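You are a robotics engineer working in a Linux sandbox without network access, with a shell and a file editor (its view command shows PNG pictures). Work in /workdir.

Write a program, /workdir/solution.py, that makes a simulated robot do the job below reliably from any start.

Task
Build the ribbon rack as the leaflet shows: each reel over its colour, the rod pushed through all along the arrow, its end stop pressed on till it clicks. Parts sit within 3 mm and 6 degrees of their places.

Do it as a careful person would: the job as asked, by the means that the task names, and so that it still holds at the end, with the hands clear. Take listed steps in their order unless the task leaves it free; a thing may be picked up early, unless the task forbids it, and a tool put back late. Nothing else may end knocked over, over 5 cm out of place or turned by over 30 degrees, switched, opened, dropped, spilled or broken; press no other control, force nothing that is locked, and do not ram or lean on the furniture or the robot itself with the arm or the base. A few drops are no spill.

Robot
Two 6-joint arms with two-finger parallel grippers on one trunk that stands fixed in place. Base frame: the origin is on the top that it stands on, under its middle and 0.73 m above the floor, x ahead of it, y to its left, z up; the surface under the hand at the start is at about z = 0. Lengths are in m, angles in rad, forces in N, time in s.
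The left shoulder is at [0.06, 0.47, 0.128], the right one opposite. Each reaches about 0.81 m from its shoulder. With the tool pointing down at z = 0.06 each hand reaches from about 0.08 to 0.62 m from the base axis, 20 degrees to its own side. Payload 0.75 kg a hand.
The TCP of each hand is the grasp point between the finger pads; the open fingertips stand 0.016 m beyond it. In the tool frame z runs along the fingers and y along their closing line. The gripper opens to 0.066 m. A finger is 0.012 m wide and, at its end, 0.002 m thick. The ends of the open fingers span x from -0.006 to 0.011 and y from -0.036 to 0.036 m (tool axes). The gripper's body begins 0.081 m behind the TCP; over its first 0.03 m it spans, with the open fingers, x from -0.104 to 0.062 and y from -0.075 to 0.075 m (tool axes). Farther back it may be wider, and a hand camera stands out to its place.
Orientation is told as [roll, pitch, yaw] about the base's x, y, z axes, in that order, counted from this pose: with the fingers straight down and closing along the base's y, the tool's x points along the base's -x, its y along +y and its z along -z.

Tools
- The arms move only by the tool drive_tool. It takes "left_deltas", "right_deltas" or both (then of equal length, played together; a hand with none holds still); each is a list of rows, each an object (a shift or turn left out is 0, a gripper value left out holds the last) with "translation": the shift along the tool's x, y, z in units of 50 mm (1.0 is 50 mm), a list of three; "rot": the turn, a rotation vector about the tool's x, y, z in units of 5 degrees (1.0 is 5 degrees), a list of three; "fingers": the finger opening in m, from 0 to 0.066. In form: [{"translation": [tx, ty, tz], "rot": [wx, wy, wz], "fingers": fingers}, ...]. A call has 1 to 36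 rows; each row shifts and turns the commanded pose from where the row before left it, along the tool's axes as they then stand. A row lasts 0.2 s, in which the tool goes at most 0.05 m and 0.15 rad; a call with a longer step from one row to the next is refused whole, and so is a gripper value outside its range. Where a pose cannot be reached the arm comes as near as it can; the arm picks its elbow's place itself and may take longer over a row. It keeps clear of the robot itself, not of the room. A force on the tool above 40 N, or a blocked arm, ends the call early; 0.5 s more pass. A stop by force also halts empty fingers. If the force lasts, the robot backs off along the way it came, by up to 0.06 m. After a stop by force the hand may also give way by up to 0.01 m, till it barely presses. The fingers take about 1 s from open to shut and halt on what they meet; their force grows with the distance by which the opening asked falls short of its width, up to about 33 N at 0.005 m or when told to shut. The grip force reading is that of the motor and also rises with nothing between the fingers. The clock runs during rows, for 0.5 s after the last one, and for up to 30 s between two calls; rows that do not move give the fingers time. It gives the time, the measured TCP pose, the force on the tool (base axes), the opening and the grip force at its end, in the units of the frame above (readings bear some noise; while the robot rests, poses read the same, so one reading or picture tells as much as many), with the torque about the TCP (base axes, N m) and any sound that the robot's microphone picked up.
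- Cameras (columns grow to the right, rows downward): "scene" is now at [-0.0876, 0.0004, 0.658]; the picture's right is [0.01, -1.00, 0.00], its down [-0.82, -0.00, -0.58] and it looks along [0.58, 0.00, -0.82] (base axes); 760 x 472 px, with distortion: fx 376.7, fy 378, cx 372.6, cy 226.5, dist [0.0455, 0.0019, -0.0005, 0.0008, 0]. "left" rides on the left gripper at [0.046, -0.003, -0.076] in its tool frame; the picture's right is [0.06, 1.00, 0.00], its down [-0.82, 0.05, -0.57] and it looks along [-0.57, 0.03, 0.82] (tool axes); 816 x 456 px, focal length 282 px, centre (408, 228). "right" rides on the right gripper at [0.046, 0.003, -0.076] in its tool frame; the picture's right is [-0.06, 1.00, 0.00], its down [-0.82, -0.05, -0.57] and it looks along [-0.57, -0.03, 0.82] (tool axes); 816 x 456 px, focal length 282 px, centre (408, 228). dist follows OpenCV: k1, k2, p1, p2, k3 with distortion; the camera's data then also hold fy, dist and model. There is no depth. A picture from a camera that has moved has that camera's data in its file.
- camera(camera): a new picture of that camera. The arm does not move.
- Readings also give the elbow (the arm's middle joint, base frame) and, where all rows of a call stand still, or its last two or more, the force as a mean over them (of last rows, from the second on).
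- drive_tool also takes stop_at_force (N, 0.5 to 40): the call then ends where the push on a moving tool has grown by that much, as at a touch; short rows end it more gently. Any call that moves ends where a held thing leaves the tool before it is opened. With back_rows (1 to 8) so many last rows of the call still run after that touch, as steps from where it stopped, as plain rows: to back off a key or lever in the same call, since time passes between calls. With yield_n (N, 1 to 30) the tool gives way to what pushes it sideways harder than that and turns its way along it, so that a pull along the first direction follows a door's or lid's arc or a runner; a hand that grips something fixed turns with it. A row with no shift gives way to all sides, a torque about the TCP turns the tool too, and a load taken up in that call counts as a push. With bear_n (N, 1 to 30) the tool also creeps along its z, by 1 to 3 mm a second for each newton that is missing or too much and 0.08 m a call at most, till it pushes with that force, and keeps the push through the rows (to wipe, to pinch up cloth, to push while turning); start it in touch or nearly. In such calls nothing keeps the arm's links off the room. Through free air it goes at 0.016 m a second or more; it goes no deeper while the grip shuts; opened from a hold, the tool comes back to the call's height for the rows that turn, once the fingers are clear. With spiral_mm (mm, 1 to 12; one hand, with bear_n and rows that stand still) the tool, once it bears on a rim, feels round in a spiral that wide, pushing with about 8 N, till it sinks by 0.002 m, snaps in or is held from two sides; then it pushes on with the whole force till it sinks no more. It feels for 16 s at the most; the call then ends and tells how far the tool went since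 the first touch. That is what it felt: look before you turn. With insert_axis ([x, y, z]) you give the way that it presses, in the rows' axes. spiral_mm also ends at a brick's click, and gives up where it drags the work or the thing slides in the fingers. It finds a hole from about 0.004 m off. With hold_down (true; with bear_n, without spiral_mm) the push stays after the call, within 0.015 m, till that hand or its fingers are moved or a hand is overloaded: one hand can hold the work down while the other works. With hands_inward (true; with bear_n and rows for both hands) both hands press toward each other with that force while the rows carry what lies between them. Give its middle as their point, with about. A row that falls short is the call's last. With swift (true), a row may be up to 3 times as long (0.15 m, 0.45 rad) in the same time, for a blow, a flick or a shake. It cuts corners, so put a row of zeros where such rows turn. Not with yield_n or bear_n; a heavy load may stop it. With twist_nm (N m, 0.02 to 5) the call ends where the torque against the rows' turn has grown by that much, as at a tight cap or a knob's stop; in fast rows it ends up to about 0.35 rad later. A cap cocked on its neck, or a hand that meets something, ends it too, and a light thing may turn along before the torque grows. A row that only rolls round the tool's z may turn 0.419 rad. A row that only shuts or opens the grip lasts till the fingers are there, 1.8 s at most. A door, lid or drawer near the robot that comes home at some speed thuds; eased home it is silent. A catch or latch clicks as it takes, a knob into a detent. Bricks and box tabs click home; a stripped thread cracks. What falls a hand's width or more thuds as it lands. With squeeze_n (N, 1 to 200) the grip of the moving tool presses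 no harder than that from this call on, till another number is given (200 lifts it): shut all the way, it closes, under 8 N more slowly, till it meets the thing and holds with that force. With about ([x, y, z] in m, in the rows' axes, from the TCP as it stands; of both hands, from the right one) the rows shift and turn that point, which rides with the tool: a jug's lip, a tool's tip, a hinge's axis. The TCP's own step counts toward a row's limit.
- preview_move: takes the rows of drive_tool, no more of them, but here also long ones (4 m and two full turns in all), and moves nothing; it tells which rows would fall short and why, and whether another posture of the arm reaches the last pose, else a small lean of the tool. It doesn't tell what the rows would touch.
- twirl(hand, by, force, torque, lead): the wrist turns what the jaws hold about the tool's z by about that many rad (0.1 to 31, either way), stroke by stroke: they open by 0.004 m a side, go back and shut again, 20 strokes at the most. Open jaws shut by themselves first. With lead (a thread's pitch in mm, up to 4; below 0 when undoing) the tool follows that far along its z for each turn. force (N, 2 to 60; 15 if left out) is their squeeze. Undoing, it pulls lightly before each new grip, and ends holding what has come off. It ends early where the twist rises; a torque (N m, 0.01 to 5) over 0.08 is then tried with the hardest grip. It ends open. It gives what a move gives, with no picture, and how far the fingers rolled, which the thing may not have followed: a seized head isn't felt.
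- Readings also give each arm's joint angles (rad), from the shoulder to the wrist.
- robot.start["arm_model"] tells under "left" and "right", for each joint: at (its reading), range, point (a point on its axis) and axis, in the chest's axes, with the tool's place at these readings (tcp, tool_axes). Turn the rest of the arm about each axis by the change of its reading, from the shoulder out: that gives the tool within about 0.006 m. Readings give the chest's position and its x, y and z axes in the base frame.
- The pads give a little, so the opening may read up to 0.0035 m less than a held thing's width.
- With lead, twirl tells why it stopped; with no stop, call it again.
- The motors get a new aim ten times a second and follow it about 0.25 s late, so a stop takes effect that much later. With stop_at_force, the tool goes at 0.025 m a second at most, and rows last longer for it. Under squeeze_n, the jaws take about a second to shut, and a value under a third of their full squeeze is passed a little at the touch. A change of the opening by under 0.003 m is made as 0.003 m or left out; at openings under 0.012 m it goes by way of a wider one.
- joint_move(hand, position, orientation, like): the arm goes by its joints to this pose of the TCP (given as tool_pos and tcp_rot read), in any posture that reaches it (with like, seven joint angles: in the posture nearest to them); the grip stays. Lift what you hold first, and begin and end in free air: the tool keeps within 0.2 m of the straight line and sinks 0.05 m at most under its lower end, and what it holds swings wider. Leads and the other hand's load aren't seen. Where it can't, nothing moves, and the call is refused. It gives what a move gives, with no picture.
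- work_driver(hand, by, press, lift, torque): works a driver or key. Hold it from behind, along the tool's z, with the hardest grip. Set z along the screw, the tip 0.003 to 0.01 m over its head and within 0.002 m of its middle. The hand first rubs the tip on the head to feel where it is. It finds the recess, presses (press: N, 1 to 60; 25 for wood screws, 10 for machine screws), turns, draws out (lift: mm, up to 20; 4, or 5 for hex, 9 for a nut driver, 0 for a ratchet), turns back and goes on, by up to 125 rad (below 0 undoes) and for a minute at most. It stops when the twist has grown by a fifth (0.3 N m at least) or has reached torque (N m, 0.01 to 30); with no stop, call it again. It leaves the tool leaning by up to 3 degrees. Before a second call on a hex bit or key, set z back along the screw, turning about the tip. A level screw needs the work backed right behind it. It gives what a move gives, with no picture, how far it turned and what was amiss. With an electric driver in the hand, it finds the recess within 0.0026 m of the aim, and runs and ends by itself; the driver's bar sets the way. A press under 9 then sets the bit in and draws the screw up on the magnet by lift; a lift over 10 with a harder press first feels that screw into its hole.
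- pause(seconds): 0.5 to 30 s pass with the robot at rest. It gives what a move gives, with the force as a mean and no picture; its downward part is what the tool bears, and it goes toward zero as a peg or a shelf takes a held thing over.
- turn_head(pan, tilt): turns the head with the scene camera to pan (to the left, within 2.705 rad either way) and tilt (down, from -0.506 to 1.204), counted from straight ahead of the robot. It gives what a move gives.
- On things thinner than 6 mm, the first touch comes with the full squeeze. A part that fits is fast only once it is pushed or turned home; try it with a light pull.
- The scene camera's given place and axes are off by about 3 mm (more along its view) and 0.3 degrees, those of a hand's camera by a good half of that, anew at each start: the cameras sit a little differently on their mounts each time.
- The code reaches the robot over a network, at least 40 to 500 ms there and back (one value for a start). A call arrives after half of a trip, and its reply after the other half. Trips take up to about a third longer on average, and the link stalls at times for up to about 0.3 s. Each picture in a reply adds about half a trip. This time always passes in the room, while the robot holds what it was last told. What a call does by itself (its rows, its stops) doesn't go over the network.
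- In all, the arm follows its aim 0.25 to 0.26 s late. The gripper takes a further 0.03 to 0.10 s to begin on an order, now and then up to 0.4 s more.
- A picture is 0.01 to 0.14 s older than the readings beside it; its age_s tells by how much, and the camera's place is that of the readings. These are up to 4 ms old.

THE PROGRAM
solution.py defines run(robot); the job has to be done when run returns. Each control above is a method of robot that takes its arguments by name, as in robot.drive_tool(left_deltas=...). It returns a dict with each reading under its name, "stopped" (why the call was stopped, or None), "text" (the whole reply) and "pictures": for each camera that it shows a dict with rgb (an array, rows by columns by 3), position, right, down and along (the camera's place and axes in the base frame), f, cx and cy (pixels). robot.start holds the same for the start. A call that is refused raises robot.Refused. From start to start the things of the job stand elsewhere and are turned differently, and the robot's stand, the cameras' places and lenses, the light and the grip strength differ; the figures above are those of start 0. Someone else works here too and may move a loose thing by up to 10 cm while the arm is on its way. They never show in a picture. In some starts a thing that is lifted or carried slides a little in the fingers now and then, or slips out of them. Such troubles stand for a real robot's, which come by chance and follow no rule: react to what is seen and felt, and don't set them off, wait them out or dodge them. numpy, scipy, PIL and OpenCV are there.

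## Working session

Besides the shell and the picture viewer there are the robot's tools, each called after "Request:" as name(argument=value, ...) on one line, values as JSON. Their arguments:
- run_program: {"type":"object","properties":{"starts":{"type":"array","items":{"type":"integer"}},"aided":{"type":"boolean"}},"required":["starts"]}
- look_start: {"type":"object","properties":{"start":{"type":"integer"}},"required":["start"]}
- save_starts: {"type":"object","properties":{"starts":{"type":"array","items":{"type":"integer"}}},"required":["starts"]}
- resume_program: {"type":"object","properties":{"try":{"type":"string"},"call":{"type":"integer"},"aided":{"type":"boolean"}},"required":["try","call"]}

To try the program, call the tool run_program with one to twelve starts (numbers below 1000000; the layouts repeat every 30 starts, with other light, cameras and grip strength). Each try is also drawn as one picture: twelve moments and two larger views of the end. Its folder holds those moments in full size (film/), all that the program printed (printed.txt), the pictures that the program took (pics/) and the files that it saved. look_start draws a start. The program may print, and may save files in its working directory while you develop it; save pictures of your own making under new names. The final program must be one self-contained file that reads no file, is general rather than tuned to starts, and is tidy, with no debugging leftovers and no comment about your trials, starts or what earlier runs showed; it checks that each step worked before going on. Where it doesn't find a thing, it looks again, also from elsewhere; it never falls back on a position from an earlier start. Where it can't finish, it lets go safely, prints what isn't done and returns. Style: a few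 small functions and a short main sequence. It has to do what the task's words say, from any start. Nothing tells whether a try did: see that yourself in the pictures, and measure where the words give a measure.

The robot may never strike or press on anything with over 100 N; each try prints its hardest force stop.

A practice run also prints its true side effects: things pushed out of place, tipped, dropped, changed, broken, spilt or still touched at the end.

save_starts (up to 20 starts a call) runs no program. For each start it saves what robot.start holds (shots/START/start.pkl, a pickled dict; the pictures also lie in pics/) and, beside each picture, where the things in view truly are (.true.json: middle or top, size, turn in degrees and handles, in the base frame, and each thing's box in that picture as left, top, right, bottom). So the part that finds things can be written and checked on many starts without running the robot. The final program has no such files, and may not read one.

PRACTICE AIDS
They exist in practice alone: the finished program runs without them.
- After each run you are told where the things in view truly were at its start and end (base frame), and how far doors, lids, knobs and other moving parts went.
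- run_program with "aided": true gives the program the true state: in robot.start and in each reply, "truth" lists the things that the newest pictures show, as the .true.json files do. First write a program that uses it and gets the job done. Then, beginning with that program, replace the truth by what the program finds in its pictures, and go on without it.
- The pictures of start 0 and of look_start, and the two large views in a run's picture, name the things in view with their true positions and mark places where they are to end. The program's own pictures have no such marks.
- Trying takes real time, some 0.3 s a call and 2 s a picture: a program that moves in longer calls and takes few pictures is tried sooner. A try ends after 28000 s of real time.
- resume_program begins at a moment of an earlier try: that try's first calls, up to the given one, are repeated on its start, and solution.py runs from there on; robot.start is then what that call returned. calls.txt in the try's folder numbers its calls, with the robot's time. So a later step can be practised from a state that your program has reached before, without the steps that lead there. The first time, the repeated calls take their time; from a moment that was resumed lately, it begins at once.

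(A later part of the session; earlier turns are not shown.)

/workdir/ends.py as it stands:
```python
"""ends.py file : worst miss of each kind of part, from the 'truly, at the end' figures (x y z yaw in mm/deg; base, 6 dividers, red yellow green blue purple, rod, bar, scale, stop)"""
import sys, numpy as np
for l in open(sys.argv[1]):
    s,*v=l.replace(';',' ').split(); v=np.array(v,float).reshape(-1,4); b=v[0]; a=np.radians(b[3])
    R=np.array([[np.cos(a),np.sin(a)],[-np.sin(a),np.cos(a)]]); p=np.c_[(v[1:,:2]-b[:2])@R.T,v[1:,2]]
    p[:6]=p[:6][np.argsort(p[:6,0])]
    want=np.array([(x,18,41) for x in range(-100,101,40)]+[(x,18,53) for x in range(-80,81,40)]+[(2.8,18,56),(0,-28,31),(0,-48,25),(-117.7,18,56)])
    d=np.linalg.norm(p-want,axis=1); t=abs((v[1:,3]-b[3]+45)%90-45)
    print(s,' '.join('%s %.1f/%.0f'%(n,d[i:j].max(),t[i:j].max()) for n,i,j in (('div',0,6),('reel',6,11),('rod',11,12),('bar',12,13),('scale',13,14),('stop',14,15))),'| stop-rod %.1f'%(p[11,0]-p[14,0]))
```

```bash
cd /workdir && cat src/20_models* && python3 ends.py ends_a.txt && cat runs/075_start310/printed.txt && tail -60 runs/075_start310/calls.txt | cut -c1-220
```

```text
# ---------------------------------------------------------------- the things, in mm and RGB

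TABLE, WALNUT, HOLLOW, BEECH = (123, 142, 121), (122, 86, 70), (36, 24, 18), (205, 165, 120)
WHITE, BRASS, STEEL, GREY, BLACK = (205, 198, 192), (205, 160, 60), (205, 207, 212), (130, 130, 138), (48, 48, 50)
RIBBONS = {'purple reel': (140, 85, 160), 'blue reel': (70, 100, 170), 'green reel': (75, 140, 88),
           'yellow reel': (230, 185, 60), 'red reel': (190, 58, 62)}
UNKNOWN = (np.nan,) * 3

DECK, ROW, PITCH, GROOVE, PEGS = 22, 18, 40, -48, ((-115, -28), (115, -28))
AXLE, FRONT = DECK + 34.7, -31
SLOTS = [PITCH * (i - 2.5) for i in range(6)]
CRADLES = {colour: PITCH * (2 - i) for i, colour in enumerate(RIBBONS)}


def base_shape():
    """x runs along the base to the arrow's end, y from the scale's groove to the reels."""
    face = DECK - 1, DECK + 0.02
    solids = [box((-139.5, 139.5), (-57.8, 57.8), (DECK - 16, DECK), WALNUT), box((-102.2, 102.2), around(GROOVE, 1.85), face, HOLLOW),
              box((125.6, 138), around(ROW, 4.9), face, WHITE),
              prism(2, *face, [(125.6, ROW - 12), (125.6, ROW + 12), (110.2, ROW)], WHITE)]
    solids += [box(around(x, 6.2), around(ROW, 23.3), face, HOLLOW) for x in SLOTS]
    solids += [box(around(x, 11.9), around(ROW + side, 2.9), (DECK, DECK + 5.7), RIBBONS[colour])
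               for colour, x in CRADLES.items() for side in (-19, 19)]
    for at in PEGS:
        solids += [disc(2, DECK, DECK + 4, 6.4, BRASS, at, sides=12), disc(2, DECK, DECK + 17, 2.75, BRASS, at, sides=8),
                   disc(2, DECK + 17, DECK + 20.3, 2.75, BRASS, at, upper=1.5, sides=8)]
    return Shape(solids)


def divider_shape():
    corner = [(9 + 14 * np.cos(a), 47 + 14 * np.sin(a)) for a in np.linspace(0, np.pi / 2, 5)]
    return Shape([prism(0, -6, 6, [(-23, 0), (23, 0)] + corner + [(-y, z) for y, z in corner[::-1]], BEECH),
                  *spots(6, 5.7, (90, 68, 52), (0, 47), sides=12)])


def reel_shape(colour):
    return Shape([disc(0, -12, -10.4, 29, WHITE, sides=32), disc(0, 10.4, 12, 29, WHITE, sides=32),
                  disc(0, -11, 11, 26.8, colour, sides=32), *spots(12, 22, colour), *spots(12.02, 13, WHITE)])


def finger_shapes(colour, *sections):
    """Two tapering fingers; each section is given as (least x, greatest x, inner y, outer y, z)."""
    def piece(side, tip, root):
        ends = [[(x0, y0 * side), (x1, y0 * side), (x1, y1 * side), (x0, y1 * side)] for x0, x1, y0, y1, _ in (tip, root)]
        return prism(2, tip[4], root[4], ends[0], colour, ends[1])
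    return {side: Shape([piece(side, *pair) for pair in zip(sections, sections[1:])]) for side in (-1, 1)}


BASE, DIVIDER = base_shape(), divider_shape()
REELS, ANY_REEL = {name: reel_shape(colour) for name, colour in RIBBONS.items()}, reel_shape(UNKNOWN)
ROD = Shape([disc(0, -125.5, -103.5, 10.8, BLACK), disc(0, -103.5, 118, 4.9, STEEL, sides=16),
             disc(0, 118, 125.5, 4.9, STEEL, upper=1.8, sides=16)])
ROD_TIP = Shape([disc(0, -125.5, 70, 4.9, UNKNOWN, sides=16), disc(0, 70, 118, 4.9, STEEL, sides=16),
                 disc(0, 118, 125.5, 4.9, STEEL, upper=1.8, sides=16)])
STOP = Shape([disc(0, -11, 9, 10.8, BLACK), disc(0, 9, 11, 10.8, BLACK, upper=8.5), disc(0, -11.02, -10.9, 5.2, (5, 5, 5))])
BAR = Shape([box((-125, 125), (-7, 7), (0, 10), BEECH)] + [disc(2, 9.9, 10.02, 3.5, HOLLOW, (x, 0), sides=12) for x, _ in PEGS])
SCALE = Shape([box((-101.6, 101.6), (-1.45, 1.45), (0, 30), (210, 175, 80))])
DIVIDER_TRAY = Shape([box((-130, 130), (-32.2, 32.2), (0, 12.5), GREY)])
REEL_TRAY = Shape([box((-135, 135), (-30, 30), (0, 4.5), GREY)])
ROD_TRAY = Shape([box((-125, 126), (-66, 18), (0, 4.5), (150, 148, 155))]
                 + [box(around(x, 5), around(y, 2.5), (4.5, 29.5), GREY) for x in (-75, 75) for y in (-8.5, 8.5)])
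SCALE_TRAY = Shape([box((-60, 60), (-16, 16), (0, 12), GREY)])
LEAFLET = Shape([prism(0, -210, 210, [(0, 0), (4, 0), (141, 269), (137, 269)], (225, 215, 200))])
FINGERTIPS = finger_shapes(BLACK, (-1.85, 8, 0, 1.85, 15.7), (-7.9, 17, 0, 11, -20.3))
FINGER_MASKS = finger_shapes(UNKNOWN, (-3, 9.2, -0.6, 2.8, 17), (-9.5, 18.5, 1.6, 12.5, -20))
FINGER_ROOTS = finger_shapes(UNKNOWN, (-10, 19, 1.6, 13, -18), (-14, 27, 3.8, 19, -44), (-14, 32, 3.8, 24, -45), (-14, 32, 5, 24, -64))
FINGER_POINTS = np.array([(np.interp(-z, (-15.7, 20, 45), xs), y * np.interp(-z, (-15.7, 20, 45), (1.85, 11, 19)), z)
                          for z in np.arange(15.7, -60, -5) for xs in ((-1.85, -8, -14), (3, 4, 6), (8, 17, 27)) for y in (0, 1)])


def finger_bodies(tool, opening, kinds=(FINGER_MASKS, FINGER_ROOTS)):
    return [Body('finger', shapes[side], tool @ shift(y=side * opening / 2)) for shapes in kinds for side in (-1, 1)]
300 div 1.1/1 reel 1.2/0 rod 1.3/0 bar 0.3/0 scale 0.7/0 stop 2.3/0 | stop-rod 121.5
301 div 1.0/0 reel 2.8/0 rod 1.0/0 bar 0.5/0 scale 1.1/0 stop 2.1/0 | stop-rod 122.0
302 div 1.4/1 reel 1.3/1 rod 0.3/0 bar 1.2/0 scale 0.3/0 stop 1.4/0 | stop-rod 121.5
303 div 1.8/1 reel 2.6/1 rod 0.4/0 bar 0.3/0 scale 0.8/1 stop 1.6/0 | stop-rod 121.7
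304 div 1.3/1 reel 2.8/1 rod 1.2/0 bar 1.2/1 scale 0.3/0 stop 2.2/0 | stop-rod 121.6
305 div 1.1/0 reel 2.6/0 rod 1.6/0 bar 0.8/0 scale 0.8/0 stop 2.5/0 | stop-rod 121.9
306 div 1.4/0 reel 3.0/2 rod 1.5/0 bar 0.8/0 scale 1.2/0 stop 2.6/0 | stop-rod 121.7
307 div 0.8/1 reel 2.0/2 rod 0.9/0 bar 0.6/0 scale 1.2/0 stop 2.2/1 | stop-rod 122.2
308 div 0.8/1 reel 2.1/2 rod 2.1/0 bar 0.2/1 scale 1.0/0 stop 1.9/1 | stop-rod 121.8
309 div 0.5/0 reel 1.8/2 rod 1.1/0 bar 0.4/0 scale 0.8/0 stop 1.7/0 | stop-rod 122.0
311 div 1.2/0 reel 1.6/1 rod 1.2/0 bar 0.1/0 scale 1.1/0 stop 2.0/0 | stop-rod 121.3
blue reel: the left arm was stopped: stopped in row 5 (left hand): the held thing left the tool; the commanded pose is now the measured one
blue reel: the blue reel is not found
blue reel: the blue reel is not found
blue reel: the blue reel is not found
blue reel: the blue reel is not found
Not done: blue reel, green reel, yellow reel, red reel, threading the rod, pushing the rod home, end stop, guide bar, scale (gave up after 5 attempts).
319 598.2 s drive_tool
320 599.1 s joint_move
321 599.1 s camera
322 618.3 s turn_head
323 618.4 s camera
324 623.1 s turn_head
325 623.2 s camera
326 627.6 s turn_head
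327 627.7 s camera
328 632.0 s drive_tool
329 633.4 s drive_tool
330 634.5 s drive_tool
331 635.4 s joint_move
332 636.1 s drive_tool
333 637.5 s drive_tool
334 638.7 s drive_tool
335 639.5 s joint_move
336 639.6 s camera
337 661.4 s turn_head
338 661.5 s camera
339 665.5 s turn_head
340 665.6 s camera
341 669.8 s turn_head
342 669.9 s camera
343 673.5 s drive_tool
344 674.9 s drive_tool
345 676.1 s drive_tool
346 676.9 s joint_move
347 677.7 s drive_tool
348 679.1 s drive_tool
349 680.3 s drive_tool
350 681.1 s joint_move
351 681.2 s camera
352 697.0 s turn_head
353 697.0 s camera
354 700.8 s turn_head
355 700.9 s camera
356 704.5 s turn_head
357 704.5 s camera
358 707.7 s drive_tool
359 709.1 s drive_tool
360 710.3 s drive_tool
361 711.1 s joint_move
362 711.9 s drive_tool
363 713.3 s drive_tool
364 714.5 s drive_tool
365 715.3 s joint_move
366 715.4 s camera
367 730.7 s turn_head
368 730.8 s camera
369 734.5 s turn_head
370 734.6 s camera
371 738.1 s turn_head
372 738.2 s camera
373 742.0 s drive_tool
374 743.4 s drive_tool
375 744.6 s drive_tool
376 745.4 s drive_tool
377 746.8 s drive_tool
378 748.0 s drive_tool
```

```bash
cd /workdir && cat src/40_arm* src/50_hand*
```

```text
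# ---------------------------------------------------------------- the arms

DOWN = turn(y=180)
JOINT_LIMITS = np.array([(-170, 170), (-88, 78), (-99, 163), (-170, 170), (12, 123), (-171, 171)])
PLAY = np.array([(0.35, 0.5, 0.9, 0.35, 0.45, 0.4), (0, 2.5, 0.3, 0, 0, 0)])  # degrees, and more for each metre of reach
SAG = np.array([(0, -0.4, 0.5, 0, 0, 0), (0, 2.9, -0.3, 0, 0, 0)])
RUN_UP = np.array([0.3, 0.8, 0.5, 0.5, 0.5, 0.5])
STIFFNESS = np.array([1.25, 5, 5.2, 1.05, 1.4, 0.5])  # N m for each degree


class Trouble(Exception):
    """A step did not work out."""


class Arm:
    """One arm as its motors read it: kinematics, the pose last commanded (aim) and the lag of its joints."""

    def __init__(self, robot, side):
        self.robot, self.side, self.sign = robot, side, 1 if side == 'left' else -1
        model = robot.start['arm_model'][side]
        points = np.array([model['point'][i] for i in (1, 3, 5)] + [model['tcp']])
        self.shoulder = points[0] + robot.start['chest position']
        self.links = norm(np.diff(points, axis=0), axis=1)
        self.take(robot.start)
        self.aim, self.goal, self.trim = self.reading, self.reading, np.zeros((2, 6))

    def take(self, reply):
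        self.reply, self.opening = reply, reply[self.side + '_gripper_width']
        self.force = np.array(reply[self.side + '_contact_force'])
        self.reading = shift(*reply[self.side + '_tool_pos'])
        self.reading[:3, :3] = Rotation.from_euler('xyz', reply[self.side + '_tcp_rot']).as_matrix() @ DOWN[:3, :3]

    @property
    def joints(self):
        return self.inverse(self.reading)

    def forward(self, q):
        upper, fore, hand = self.links
        return (shift(*self.shoulder) @ turn(z=q[0]) @ turn(y=q[1]) @ shift(z=upper) @ turn(y=q[2]) @ shift(z=fore)
                @ turn(z=q[3]) @ turn(y=q[4]) @ turn(z=q[5]) @ shift(z=hand))

    def elbow(self, pose):
        q = self.inverse(pose)
        return apply(turn(z=q[0]) @ turn(y=q[1]), (0, 0, self.links[0])) + self.shoulder

    def inverse(self, pose):
        upper, fore, hand = self.links
        x, y, z = wrist = pose[:3, 3] - hand * pose[:3, 2] - self.shoulder
        elbow = np.arccos(np.clip((wrist @ wrist - upper ** 2 - fore ** 2) / (2 * upper * fore), -1, 0.975))
        lean = np.arctan2(np.hypot(x, y), z) - np.arctan2(fore * np.sin(elbow), upper + fore * np.cos(elbow))
        q = np.degrees([np.arctan2(y, x), lean, elbow])
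        rest = (turn(z=q[0]) @ turn(y=q[1] + q[2])).T @ pose
        angles = np.arctan2(rest[1, 2], rest[0, 2]), np.arccos(min(rest[2, 2], 1)), np.arctan2(rest[2, 1], -rest[2, 0])
        return np.concatenate([q, np.degrees(angles)])

    def room(self, pose):
        """Degrees left to the nearest end of a joint, or steps of 2 mm to the full stretch; below zero is out of reach."""
        q, wrist = self.inverse(pose), pose[:3, 3] - self.links[2] * pose[:3, 2] - self.shoulder
        stretch = (0.993 * self.links[:2].sum() - norm(wrist)) / (2 * MM)
        return min((q - JOINT_LIMITS[:, 0]).min(), (JOINT_LIMITS[:, 1] - q).min(), stretch)

    def clearance(self, points):
        """Steps of 2 mm between these points and the foot of the arm or the trunk."""
        to_foot = norm(points[:, :2] - self.shoulder[:2], axis=1) - 0.15 + 0.32 * points[:, 2]
        return min(to_foot.min(), norm(points[:, :2], axis=1).min() - 0.08) / (2 * MM)

    def reaches(self, pose):
        """Asks the robot whether it can come down to this pose, and go a little nearer to its shoulder."""
        inward = (self.shoulder - pose[:3, 3]) * (1, 1, 0)
        line = self.line(self.aim, step(z=100) @ pose, 1)
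        aims = [line[len(line) // 2], line[-1], shift(*4 * MM * inward / norm(inward)) @ pose]
        return 'fall short' not in self.robot.preview_move(**{self.side + '_deltas': self.rows(aims)})['text']

    def strain(self, force):
        """How far each joint has to be aimed ahead for the tool to push with this force."""
        q = self.joints
        shifts = np.array([(self.forward(q + nudge) - self.forward(q))[:3, 3] for nudge in 0.01 * np.eye(6)])
        return shifts @ force / np.radians(0.01) / STIFFNESS

    def rows(self, aims):
        steps = [between(a, b) for a, b in zip([self.aim] + aims, aims)]
        return [{'translation': (s[:3] / 0.05).tolist(), 'rot': (s[3:] / 5).tolist()} for s in steps]

    def play_out(self, aims):
        """Commands these poses, one a row."""
        for first in range(0, len(aims), 36):
            part = aims[first:first + 36]
            self.take(self.robot.drive_tool(**{self.side + '_deltas': self.rows(part)}))
            self.aim = part[-1]
            if self.reply['stopped'] or 'out of reach' in self.reply['text']:
                self.aim = self.goal = self.reading
                note(self.reply['text'][:300])  # dev
                raise Trouble(f"the {self.side} arm was stopped: {self.reply['stopped'] or 'out of reach'}")

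    def line(self, start, goal, pace):
        """Poses on a straight line; the tool turns the way round that the joints allow."""
        first, last = self.inverse(start), self.inverse(goal)
        swing = max(norm(between(start, goal)[3:]), abs(last[5] - first[5]) + abs(last[0] - first[0]))
        length = max(norm(goal[:3, 3] - start[:3, 3]), abs(last - first)[:3].max() / 200)
        count = int(max(length / pace, swing / 5.5)) + 1
        poses = []
        for part in np.arange(1, count + 1) / count:
            pose = self.forward(first + part * (last - first))
            pose[:3, 3] = start[:3, 3] + part * (goal[:3, 3] - start[:3, 3])
            poses.append(pose)
        return poses

    def joint_path(self, poses, pace):
        line = poses[:1]
        for goal in poses[1:]:
            if self.room(goal) < -8:
                raise Trouble(f'the {self.side} arm cannot reach {goal[:3, 3].round(3)}')
            line += self.line(line[-1], goal, pace)
        return np.array([self.inverse(pose) for pose in line])

    def follow(self, path, gain=0):
        """Leads the joints along a path, each aimed ahead by its sag and by the play that friction gives it.

        With a gain, what a joint misses at the end trims its lag for the way that it last went.
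        """
        lag, aims = path[0] - self.inverse(self.aim), []
        for before, q in zip(path, path[1:]):
            rising, most = np.int8(q > before), np.minimum(12 * abs(q - before), 1)
            reach = 1, norm(self.forward(q)[:2, 3] - self.shoulder[:2])
            wanted = rising.choose(self.trim) + reach @ (SAG + (0.5 - rising) * PLAY)
            lag += np.clip(wanted - lag, -most, most)
            aims.append(self.forward(q - lag))
        self.goal = self.forward(path[-1])
        self.play_out(aims)
        self.trim[rising, range(6)] += gain * np.clip(self.joints - path[-1], -0.6, 0.6) * (abs(wanted - lag) < 0.05)

    def run_up(self, goal, onward, gain):
        """Backs off, and comes to the goal with each joint moving the way that leads onward."""
        q, now = self.inverse(goal), self.joints
        back = q - np.where(self.inverse(onward) > q, RUN_UP, -RUN_UP)
        self.follow(np.linspace(now, back, int(abs(back - now).max() / 0.8) + 5), gain)
        note('     back', (self.joints - back).round(2).tolist())  # dev
        self.follow(np.linspace(back, q, 7), gain)
        note('     forth', (self.joints - q).round(2).tolist(), self.trim.round(2).tolist())  # dev

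    def jump(self, pose):
        """Goes by the joints to a pose. That is then the exact aim, free of the errors that add up over many rows."""
        angles = Rotation.from_matrix(pose[:3, :3] @ DOWN[:3, :3]).as_euler('xyz')
        self.take(self.robot.joint_move(hand=self.side, position=pose[:3, 3].tolist(), orientation=angles.tolist(),
                                        like=self.reply[self.side + '_joint angles']))
        self.aim = self.goal = pose

    def grip(self, opening):
        """Sets the fingers' opening in mm."""
        if opening == 0 or abs(opening * MM - self.opening) > 2 * MM:
            self.take(self.robot.drive_tool(**{self.side + '_deltas': [{'fingers': min(opening, 66) * MM}]}))


# ---------------------------------------------------------------- the hands, steered by their cameras

FIRST_LOOK, NEXT_LOOK = (8, 8, 7, 3, 3, 3), (1.5, 1.5, 1.5, 0.7, 0.7, 0.7)
SEEN, SURE, CLEAR, FOOT, ELBOW_ROOM, ENOUGH_ROOM = 0.3, 0.55, 0.105, 0.13, 0.095, 16
HAND_CORNERS = np.array([(x, y, -60) for x in (-20, 20) for y in (-52, 52)] + [(-63, 0, -160)]) * MM
HAND_BULK = np.array([(x, y * side, z) for side in (-1, 1) for x, y, z in (
    (-22, 75, -81), (22, 75, -81), (62, 20, -81), (-104, 20, -81), (-104, 20, -130), (-30, 30, -200), (30, 30, -200))]) * MM


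class Lost(Trouble):
    """A thing is not where it was thought to be."""


class Hand(Arm):
    """An arm that knows from its pictures how far its tool truly lies from where it is read."""

    def __init__(self, robot, side, world):
        self.world, self.mate = world, None
        self.load = self.hold = self.way = self.source = None
        self.offset, self.skew = np.zeros(3), np.eye(3)
        super().__init__(robot, side)
        self.mount = inv(self.reading) @ View(robot.start['pictures'][side]).pose
        self.eye, self.home = self.mount, shift(0.3, 0.4 * self.sign, 0.26) @ DOWN

    @property
    def pose(self):
        pose = shift(*self.reading[:3, 3] + self.offset)
        pose[:3, :3] = self.skew @ self.reading[:3, :3]
        return pose

    @pose.setter
    def pose(self, pose):
        self.offset, self.skew = pose[:3, 3] - self.reading[:3, 3], pose[:3, :3] @ self.reading[:3, :3].T

    def take(self, reply):
        super().take(reply)
        if self.load:
            self.load.pose = self.pose @ self.hold

    def as_read(self, pose):
        read = shift(*pose[:3, 3] - self.offset)
        read[:3, :3] = self.skew.T @ pose[:3, :3]
        return read

    def carrying(self, pose):
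        """Where the tool has to be for its load to have this pose."""
        return pose @ inv(self.hold)

    def holds(self):
        if self.load:
            self.grip(0)
        return bool(self.load) and self.opening / MM > max(self.way.width - 4, 0.8)

    def raised(self, pose):
        """This tool pose, lifted till fingers and load pass over all things."""
        lowest = pose[2, 3] - 20 * MM
        if self.load:
            lowest = min(lowest, apply(pose @ self.hold, self.load.shape.corners)[:, 2].min())
        return shift(z=max(CLEAR - lowest, 0)) @ pose

    def move(self, *goals, pace=0.025):
        self.follow(self.joint_path([self.reading] + [self.as_read(goal) for goal in goals], pace))

    def margin(self, pose):
        """The least room that a pose leaves the joints, the hand and its load, as far as it matters."""
        read, points = self.as_read(pose), apply(pose, HAND_BULK)
        rooms = [ENOUGH_ROOM, self.room(read), self.clearance(apply(read, HAND_CORNERS)),
                 (norm(read[:2, 3] - self.shoulder[:2]) - FOOT) / (2 * MM),
                 (ELBOW_ROOM - self.sign * (self.elbow(read) - self.shoulder)[1]) / (2 * MM)]
        if self.load:
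            load = apply(pose, np.linspace(0, apply(self.hold, self.load.shape.corners[::5]), 8).reshape(-1, 3))
            rooms, points = rooms + [self.clearance(load)], np.vstack([points, load])
        return min(*rooms, self.world.free_space(points) / (2 * MM))

    def roomy(self, poses, enough):
        """The first of these poses that leaves enough room, or else the one that leaves most."""
        return max(poses, key=lambda pose: min(self.margin(pose), enough))

    def fly(self, goal):
        """Goes over all things to the goal. Where the straight way is tight, it turns at a roomier place."""
        first, last = self.raised(self.pose), self.raised(goal)
        height, enough, flights = max(first[2, 3], last[2, 3]), min(self.margin(first), self.margin(last), 12) - 2, []
        spots = [first[:3, 3], last[:3, 3]] + [(x, y * self.sign, height) for y in (0.25, 0.12, 0.38) for x in (0.3, 0.38, 0.22)]
        for stops in [[]] + [[shift(*spot - end[:3, 3]) @ end for end in (first, last)] for spot in spots]:
            stops = [first, *stops, last]
            flight = [self.raised(pose) for a, b in zip(stops, stops[1:]) for pose in self.line(a, b, 0.029)]
            flights.append((min(map(self.margin, flight)), flight))
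            if flights[-1][0] > enough:
                break
        if len(flights) > 1: note('  FLY', self.side, enough, *[float(f[0]) for f in flights])  # dev
        self.move(first, *max(flights, key=lambda entry: entry[0])[1], goal, pace=0.03)
        self.trim -= self.trim.mean(0) / 2

    def feel(self, *goals, pace=0.002):
        """Goes on from the last goal where it may touch something."""
        self.follow(self.joint_path([self.goal] + [self.as_read(goal) for goal in goals], pace))

    def spiral(self):
        """Bears down and feels round for an opening. Tells whether the load sank; if not, it is lifted off."""
        before = self.reading
        self.take(self.robot.drive_tool(**{self.side + '_deltas': [{}] * 3}, bear_n=6, spiral_mm=3,
                                        insert_axis=(-self.pose[2, :3]).tolist()))
        self.aim = self.goal = self.reading
        note('  SPIRAL', ((self.reading - before)[:3, 3] * 1000).round(1), self.reply['stopped'])  # dev
        if self.reply['stopped'] or before[2, 3] - self.reading[2, 3] > 5 * MM:
            return True
        self.feel(step(z=35) @ self.pose, pace=0.004)
        self.jump(self.reading)
        return False

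    def sink(self, goal, pace=0.002):
        """Goes down to a goal, and aims up to 6 mm lower where the hand stays above it. Returns that allowance."""
        extra = 0
        for _ in range(3):
            self.feel(shift(z=-extra) @ goal, pace=pace)
            short = self.pose[2, 3] - goal[2, 3]
            if short < 1.2 * MM or extra > 5 * MM:
                break
            extra = min(extra + short, 6 * MM)
        return shift(z=-extra)

    def settle(self, goal, onward, within, about=np.eye(4), tries=range(1, 8)):
        """Comes to the goal again and again till a frame on the tool misses by less than given (mm, degrees)."""
        for attempt in range(tries.stop):
            self.run_up(self.as_read(goal), self.as_read(onward), 0.7 / (1 + attempt / 4))
            miss = between(goal @ about, self.pose @ about)
            note('   settle', attempt, miss)  # dev
            if attempt in tries and (abs(miss) < in_metres(within) * (1 + attempt / 8)).all():
                return
            if attempt > 1 and norm(miss[:3]) > 9 * MM:
                raise Trouble(f'the {self.side} hand is held up')

    def park(self):
        turned = [shift(*self.home[:3, 3]) @ turn(z=yaw) @ shift(*-self.pose[:3, 3]) @ self.pose for yaw in (0, -45, 45, -90, 90)]
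        self.fly(self.roomy(turned, 8) if self.load else self.home)

    def picture(self):
        view = View(self.robot.camera(camera=self.side)['pictures'][self.side])
        self.reading = view.pose @ inv(self.mount)
        return self.place_view(view)

    def place_view(self, view):
        view.pose = self.pose @ self.eye
        if self.load:
            self.load.pose = self.pose @ self.hold
        return view

    def clutter(self, bodies):
        """What may hide these bodies or lie behind them."""
        middle = self.pose[:3, 3]
        near = [b for b in self.world if b not in bodies and norm(b.pose[:3, 3] - middle) < 0.25 + b.shape.radius]
        return near + finger_bodies(self.pose, self.opening) + finger_bodies(self.mate.pose, self.mate.opening)

    def calibrate(self):
        """Finds from the open fingertips how the camera sits on the hand."""
        view = self.picture()
        tips, roots = (finger_bodies(self.pose, self.opening, [kind]) for kind in (FINGERTIPS, FINGER_ROOTS))
        share, _, twist = fit(view, tips, roots, view.pose, in_metres((2, 2, 2, 0.2, 0.2, 0.2)))
        note('calibrate', share, twist)  # dev
        if share > 0.4:
            self.eye = self.eye @ inv(from_twist(twist))

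    def sight(self, support, slack=NEXT_LOOK):
        """Takes a picture and corrects the tool's pose by a support and the things on it."""
        view, bodies = self.picture(), [b for b in self.world if b.on is support and not b.loose]
        for slack in dict.fromkeys((slack, FIRST_LOOK)):
            copies = [Body(b.name, b.shape, b.pose) for b in bodies]
            share, count, twist = fit(view, copies, self.clutter(bodies), self.pose, in_metres(slack), wide=slack[0] > 2)
            note('  sight', self.side, support.name, share, count, twist)  # dev
            if share > SEEN and count > 40:
                self.pose = self.pose @ inv(from_twist(twist))
                return self.place_view(view)
        shot(self, view, 'lost')  # dev
        raise Lost(f'the {support.name} is not where it was')

    def measure(self, view, body, slacks):
        """Corrects the pose of a body and of what rests on it, within one slack or, where that fits poorly, the next.

        A slack counts in the body's axes; a load turns about the fingers.
        """
        before = body.pose
        for slack in np.atleast_2d(slacks):
            pivot = body.pose @ shift(*inv(self.hold)[:3, 3]) if body is self.load else body.pose
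            share, count, twist = fit(view, [body], self.clutter([body]), pivot, in_metres(slack), wide=max(slack) > 2)
            note('  measure', self.side, body.name, share, count, twist)  # dev
            if share > SURE:
                break
        if share < SEEN:
            body.pose = before
        elif body.shape is BAR and slack[0] > 0.5:
            slide_to_hole(view, body)
        for b in self.world:
            if b.on is body and b is not body:
                b.pose = body.pose @ inv(before) @ b.pose
        if body is self.load:
            self.hold = inv(self.pose) @ body.pose
        return share >= SEEN
```

```bash
cd /workdir && sed -n 268,322p runs/075_start310/calls.txt | cut -c1-200 | paste - - - ; ls runs/075_start310 runs/075_start310/pics | head -120; cat res.py full.py build.py dev.py ed.py
```

```text
268 503.4 s camera	269 505.6 s drive_tool	270 505.6 s camera
271 507.3 s drive_tool	272 509.1 s drive_tool	273 510.8 s drive_tool
274 512.6 s drive_tool	275 514.2 s drive_tool	276 516.0 s drive_tool
277 518.0 s drive_tool	278 522.2 s drive_tool	279 522.3 s camera
280 524.0 s drive_tool	281 525.6 s drive_tool	282 526.6 s drive_tool
283 526.7 s camera	284 527.8 s joint_move	285 528.5 s joint_move
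286 530.4 s drive_tool	287 530.4 s preview_move	288 530.5 s preview_move
289 531.5 s drive_tool	290 539.4 s drive_tool	291 547.4 s drive_tool
292 548.5 s drive_tool	293 548.6 s camera	294 550.0 s drive_tool
295 550.1 s camera	296 551.4 s drive_tool	297 552.8 s drive_tool
298 554.6 s drive_tool	299 555.8 s drive_tool	300 556.8 s drive_tool
301 558.2 s drive_tool	302 559.6 s drive_tool	303 567.5 s drive_tool
304 575.2 s drive_tool	305 575.3 s camera	306 577.5 s drive_tool
307 577.6 s camera	308 579.5 s drive_tool	309 581.3 s drive_tool
310 582.9 s drive_tool	311 584.6 s drive_tool	312 585.4 s drive_tool
313 586.8 s drive_tool	314 588.0 s drive_tool	315 588.8 s joint_move
316 589.5 s drive_tool	317 590.5 s drive_tool	318 592.2 s drive_tool
319 598.2 s drive_tool	320 599.1 s joint_move	321 599.1 s camera
322 618.3 s turn_head		
runs/075_start310:
calls.txt
film
film.png
pics
printed.txt
solution.py

runs/075_start310/pics:
000_left.json
000_left.png
000_right.json
000_right.png
000_scene.json
000_scene.png
002_left.json
002_left.png
004_right.json
004_right.png
005_scene.json
005_scene.png
017_left.json
017_left.png
019_left.json
019_left.png
035_left.json
035_left.png
038_left.json
038_left.png
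042_left.json
042_left.png
062_left.json
062_left.png
073_left.json
073_left.png
075_left.json
075_left.png
088_left.json
088_left.png
091_left.json
091_left.png
094_left.json
094_left.png
111_left.json
111_left.png
122_left.json
122_left.png
124_left.json
124_left.png
136_left.json
136_left.png
138_left.json
138_left.png
141_left.json
141_left.png
159_left.json
159_left.png
169_left.json
169_left.png
172_left.json
172_left.png
183_left.json
183_left.png
185_left.json
185_left.png
188_left.json
188_left.png
200_left.json
200_left.png
210_left.json
210_left.png
212_left.json
212_left.png
224_left.json
224_left.png
226_left.json
226_left.png
229_left.json
229_left.png
245_left.json
245_left.png
254_left.json
254_left.png
256_left.json
256_left.png
267_left.json
267_left.png
269_left.json
269_left.png
272_left.json
272_left.png
287_left.json
287_left.png
295_left.json
295_left.png
297_left.json
297_left.png
307_left.json
307_left.png
309_left.json
309_left.png
318_left.json
318_left.png
323_left.json
323_left.png
333_left.json
333_left.png
335_left.json
335_left.png
346_left.json
346_left.png
348_left.json
348_left.png
363_scene.json
363_scene.png
365_scene.json
365_scene.png
367_scene.json
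367_scene.png
369_scene.json
"""res.py run:state:i:j ... -> solution.py that resumes whichever state fits the start's time"""
import sys, re
T=[]
for a in sys.argv[1:]:
    run,state,i,j=a.split(':')
    l=[x for x in open(f'/workdir/runs/{run}/log.txt') if x.startswith('SAVED '+state.replace('_',' ')+' after')][0].split()
    T.append((float(l[-1]),f'/workdir/runs/{run}/{state}.state',int(i),int(j))); print(run,state,'call',l[-3])
open('/workdir/solution.py','w').write(f'''import sys; sys.path.insert(0,'/workdir')
from dev import *
def run(robot):
    _, path, i, j = min({T!r}, key=lambda t: abs(t[0]-robot.start['time']))
    robot = Counted(robot)
    kit, hands = load(path, robot)
    for name,*r in steps(kit)[i:j]: persist(robot,hands,kit,name,*r)
    finish(robot, hands); robot.camera(camera='scene')
''')
import sys; sys.path.insert(0,'/workdir')
from dev import *
_run=run
def run(robot):
    _run(robot); robot.camera(camera='scene')
import glob, sys
text = ''.join(open(f).read() for f in sorted(glob.glob('/workdir/src/*.py')))
if 'dev' in sys.argv:
    open('/workdir/solution.py', 'w').write("import sys; sys.path.insert(0,'/workdir')\nfrom dev import *\n")
else:
    open('/workdir/solution.py', 'w').write(''.join(l for l in text.splitlines(True) if not l.rstrip().endswith('# dev')))
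import glob, pickle, time, json, sys
for _f in sorted(glob.glob('/workdir/src/*.py')):
    exec(compile(open(_f).read(), _f, 'exec'), globals())
np.set_printoptions(precision=3, suppress=True, linewidth=170)
from mont import mont
def things(r):
    T = {}
    for t in r['truth']: T.setdefault(t['name'], []).append(t)
    return T
def flat(t): return shift(*t['centre'][:2]) @ turn(z=t['yaw'])
def tool_of(r, h):
    P = shift(*r[h+'_tool_pos']); P[:3,:3] = Rotation.from_euler('xyz', r[h+'_tcp_rot']).as_matrix() @ np.diag([-1.,1,-1]); return P
def mmdeg(t): return np.r_[t[:3]*1000, t[3:]].round(2)
def draw(view, bodies, others=(), s=1, spacing=3, raw=None):
    a = cv2.resize(np.uint8(view.rgb if raw is None else raw)[..., ::-1], None, fx=s, fy=s, interpolation=cv2.INTER_CUBIC)
    o = Outline(view, list(bodies), list(others), spacing); m = o.matches(view)
    for p, k in zip(view.project(o.points)[0], m):
        cv2.circle(a, tuple(np.int32(((p+.5)*s-.5)*16)), 10 if s > 1 else 6, (0, 255, 0) if k > .5 else (0, 255, 255) if k > .2 else (0, 0, 255), -1, cv2.LINE_AA, 4)
    return a
def snap(robot, state, cam, name):
    c = robot.camera(camera=cam)
    pickle.dump({'pic': c['pictures'][cam], 'truth': c.get('truth'), 'r': {k: v for k, v in state.items() if k not in ('pictures',)}, 'cam': cam}, open('%s.pkl' % name, 'wb'))
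    return c
def P(xyz, yaw=0, pitch=0, roll=0): return shift(*xyz) @ turn(z=yaw) @ turn(y=pitch) @ turn(x=roll) @ DOWN
def note(*a):
    out=[]
    for x in a:
        if isinstance(x, np.ndarray) and x.shape == (6,): out.append('['+' '.join('%.1f' % v for v in mmdeg(x))+']')
        elif isinstance(x, (float, np.floating)): out.append('%.2f' % x)
        else: out.append(str(x))
    with open('log.txt', 'a') as f: print(*out, file=f)
COUNT=[0]
def shot(hand, view, name, bodies=None, s=1):
    bodies = bodies or [b for b in hand.world if norm(b.pose[:3,3]-hand.pose[:3,3])<.2+b.shape.radius]
    cv2.imwrite('d%03d_%s.jpg' % (COUNT[0], name), draw(view, bodies, hand.clutter(bodies), s=s)); note('  [d%03d_%s call %d]' % (COUNT[0], name, CALLS[0])); COUNT[0]+=1
def true_world(start):
    T = things(start); W = {}
    W['base'] = Body('base', BASE, flat(T['rack base'][0]))
    c = np.array([t['centre'] for t in T['divider']]); m = c.mean(0); d = c[-1]-c[0]; yaw = np.degrees(np.arctan2(d[1], d[0]))
    W['divider tray'] = Body('divider tray', DIVIDER_TRAY, shift(*m[:2]) @ turn(z=yaw))
    for i in range(6): W['divider%d' % i] = Body('divider%d' % i, DIVIDER, W['divider tray'].pose @ shift((2.5-i)*.044, 0, .006))
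    c = {k: np.array(T[k.replace(' reel',' ribbon reel')][0]['centre']) for k in RIBBONS}; yaw = T['red ribbon reel'][0]['yaw']-90
    W['reel tray'] = Body('reel tray', REEL_TRAY, shift(*np.mean(list(c.values()), 0)[:2]) @ turn(z=yaw))
    for k in RIBBONS: W[k] = Body(k, REELS[k], shift(*c[k]) @ turn(z=yaw))
    t = T['reel rod'][0]; W['rod tray'] = Body('rod tray', ROD_TRAY, flat(t) @ turn(z=90)); W['rod'] = Body('rod', ROD, W['rod tray'].pose @ shift(z=.025))
    W['stop'] = Body('stop', STOP, W['rod tray'].pose @ shift(0, -.051, .016))
    W['bar'] = Body('bar', BAR, flat(T['guide bar'][0]))
    W['scale tray'] = Body('scale tray', SCALE_TRAY, flat(T['brass inch scale'][0])); W['scale'] = Body('scale', SCALE, W['scale tray'].pose @ shift(z=.004))
    for k, b in W.items():
        if k.startswith('divider'): b.on = W['divider tray']
        if k in RIBBONS: b.on = W['reel tray']
        if k in ('rod', 'stop'): b.on = W['rod tray']
        if k == 'scale': b.on = W['scale tray']
    return W
LOG=[]
_take=Arm.take
def take(self, reply):
    _take(self, reply)
_play=Arm.play_out
def play_out(self, aims):
    try: _play(self, aims)
    finally:
        LOG.append(dict(side=self.side, t=self.reply['time'], aim=self.inverse(aims[-1]), q=self.joints, f=self.force, m=np.array(self.reply[self.side+'_torque']), n=len(aims)))
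        if len(LOG) % 10 == 0: pickle.dump(LOG, open('log.pkl', 'wb'))
Arm.play_out=play_out
def truth_of(robot, name, near, cam='scene'):
    T = things(robot.camera(camera=cam)).get(name, [])
    return min(T, key=lambda t: norm(np.array(t['centre'])-near)) if T else None

CALLS=[0]
class Counted:
    def __init__(self, robot): self.r = robot; self.start = robot.start; self.Refused = robot.Refused
    def __getattr__(self, name):
        f = getattr(self.r, name)
        def g(**k):
            CALLS[0] += 1
            r = f(**k)
            if r.get('truth'):
                with open('truths.jsonl', 'a') as o: print(json.dumps([CALLS[0], k.get('camera'), r.get('time'), r['truth']], default=str), file=o)
            if r.get('heard'): note('   HEARD', CALLS[0], r['heard'])
            if r.get('stopped'): note('   STOPPED', CALLS[0], r['stopped'])
            return r
        return g
def begin(robot):
    W = true_world(robot.start); world = list(W.values())
    hands = [Hand(robot, side, world) for side in ('left', 'right')]
    hands[0].mate, hands[1].mate = hands[::-1]
    for a in hands:
        p = [.3, .4*a.sign, .26]
        a.take(robot.joint_move(hand=a.side, position=p, orientation=[0, 0, 0])); a.aim = P(p)
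        a.calibrate()
    return W, hands
def save(name, W, hands):
    r = hands[0].robot
    for h in hands: h.robot = None
    pickle.dump((W, hands, CALLS[0]), open(name.replace(' ', '_') + '.state', 'wb'))
    for h in hands: h.robot = r
    note('SAVED', name, 'after call', CALLS[0], 'time', max(h.reply['time'] for h in hands))
def load(path, robot):
    W, hands, CALLS[0] = pickle.load(open(path, 'rb'))
    for h in hands: h.robot = robot
    if not hasattr(W, 'leaflet'):
        import t31
        W.leaflet = Body('leaflet', LEAFLET, np.eye(4)); W.append(W.leaflet); W.locate(t31.scene(path.split('/')[-2]), W.leaflet)
        W.parts = [*W.dividers, *W.reels, W.rod, W.stop, W.bar, W.scale]
        for r in W.reels: r.name += ' reel'
        for h in hands: h.way = None
    for h in hands:
        if not hasattr(h, 'trim'): h.trim = np.array([h.sag, h.sag])
    hands[0].mate, hands[1].mate = hands[::-1]
    return W, hands

SIGHTS=[]
_sight=Hand.sight
def sight(self, support, *a, **k):
    v=_sight(self, support, *a, **k)
    SIGHTS.append((self.side, support.name, self.reading, self.pose, self.load and self.load.name)); pickle.dump(SIGHTS, open('sights.pkl','wb'))
    return v
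Hand.sight=sight
def keep(hand, view, name):
    r=hand.robot; hand.robot=hand.mate.robot=None; sl=view.slopes; view.slopes=None; rgb=view.rgb; view.rgb=np.float16(rgb)
    pickle.dump((hand, view), open(name+'.view','wb')); hand.robot=hand.mate.robot=r; view.slopes=sl; view.rgb=rgb
def reshape(W):
    for k, b in W.items():
        b.shape = DIVIDER if k[:-1] == 'divider' else REELS[k] if k in REELS else globals()[k.upper().replace(' ', '_')]
def true_in(robot, name, frame, cam):
    T = things(robot.camera(camera=cam)); t = T.get(name, [None])[0]
    if t: return (apply(inv(frame), t['centre'])*1000).round(1).tolist(), t.get('yaw'), t.get('tilt'), t.get('foot_top_z'), T.get('rack base', [{}])[0].get('centre')
def overview(view, kit):
    cv2.imwrite('d%03d_scene.jpg' % COUNT[0], draw(view, list(kit), [], s=2)); note('  [d%03d_scene call %d]' % (COUNT[0], CALLS[0])); COUNT[0]+=1

def heading(pose):
    return np.degrees(np.arctan2(pose[1, 0], pose[0, 0]))


def sub(f,a,b):
    f='/workdir/src/'+f+'.py'; s=open(f).read(); assert s.count(a)==1,(f,a,s.count(a)); open(f,'w').write(s.replace(a,b))
def cut(f,a,b,new):
    f='/workdir/src/'+f+'.py'; s=open(f).read(); i=s.index(a); j=s.index(b,i) if b else len(s); open(f,'w').write(s[:i]+new+s[j:])
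```

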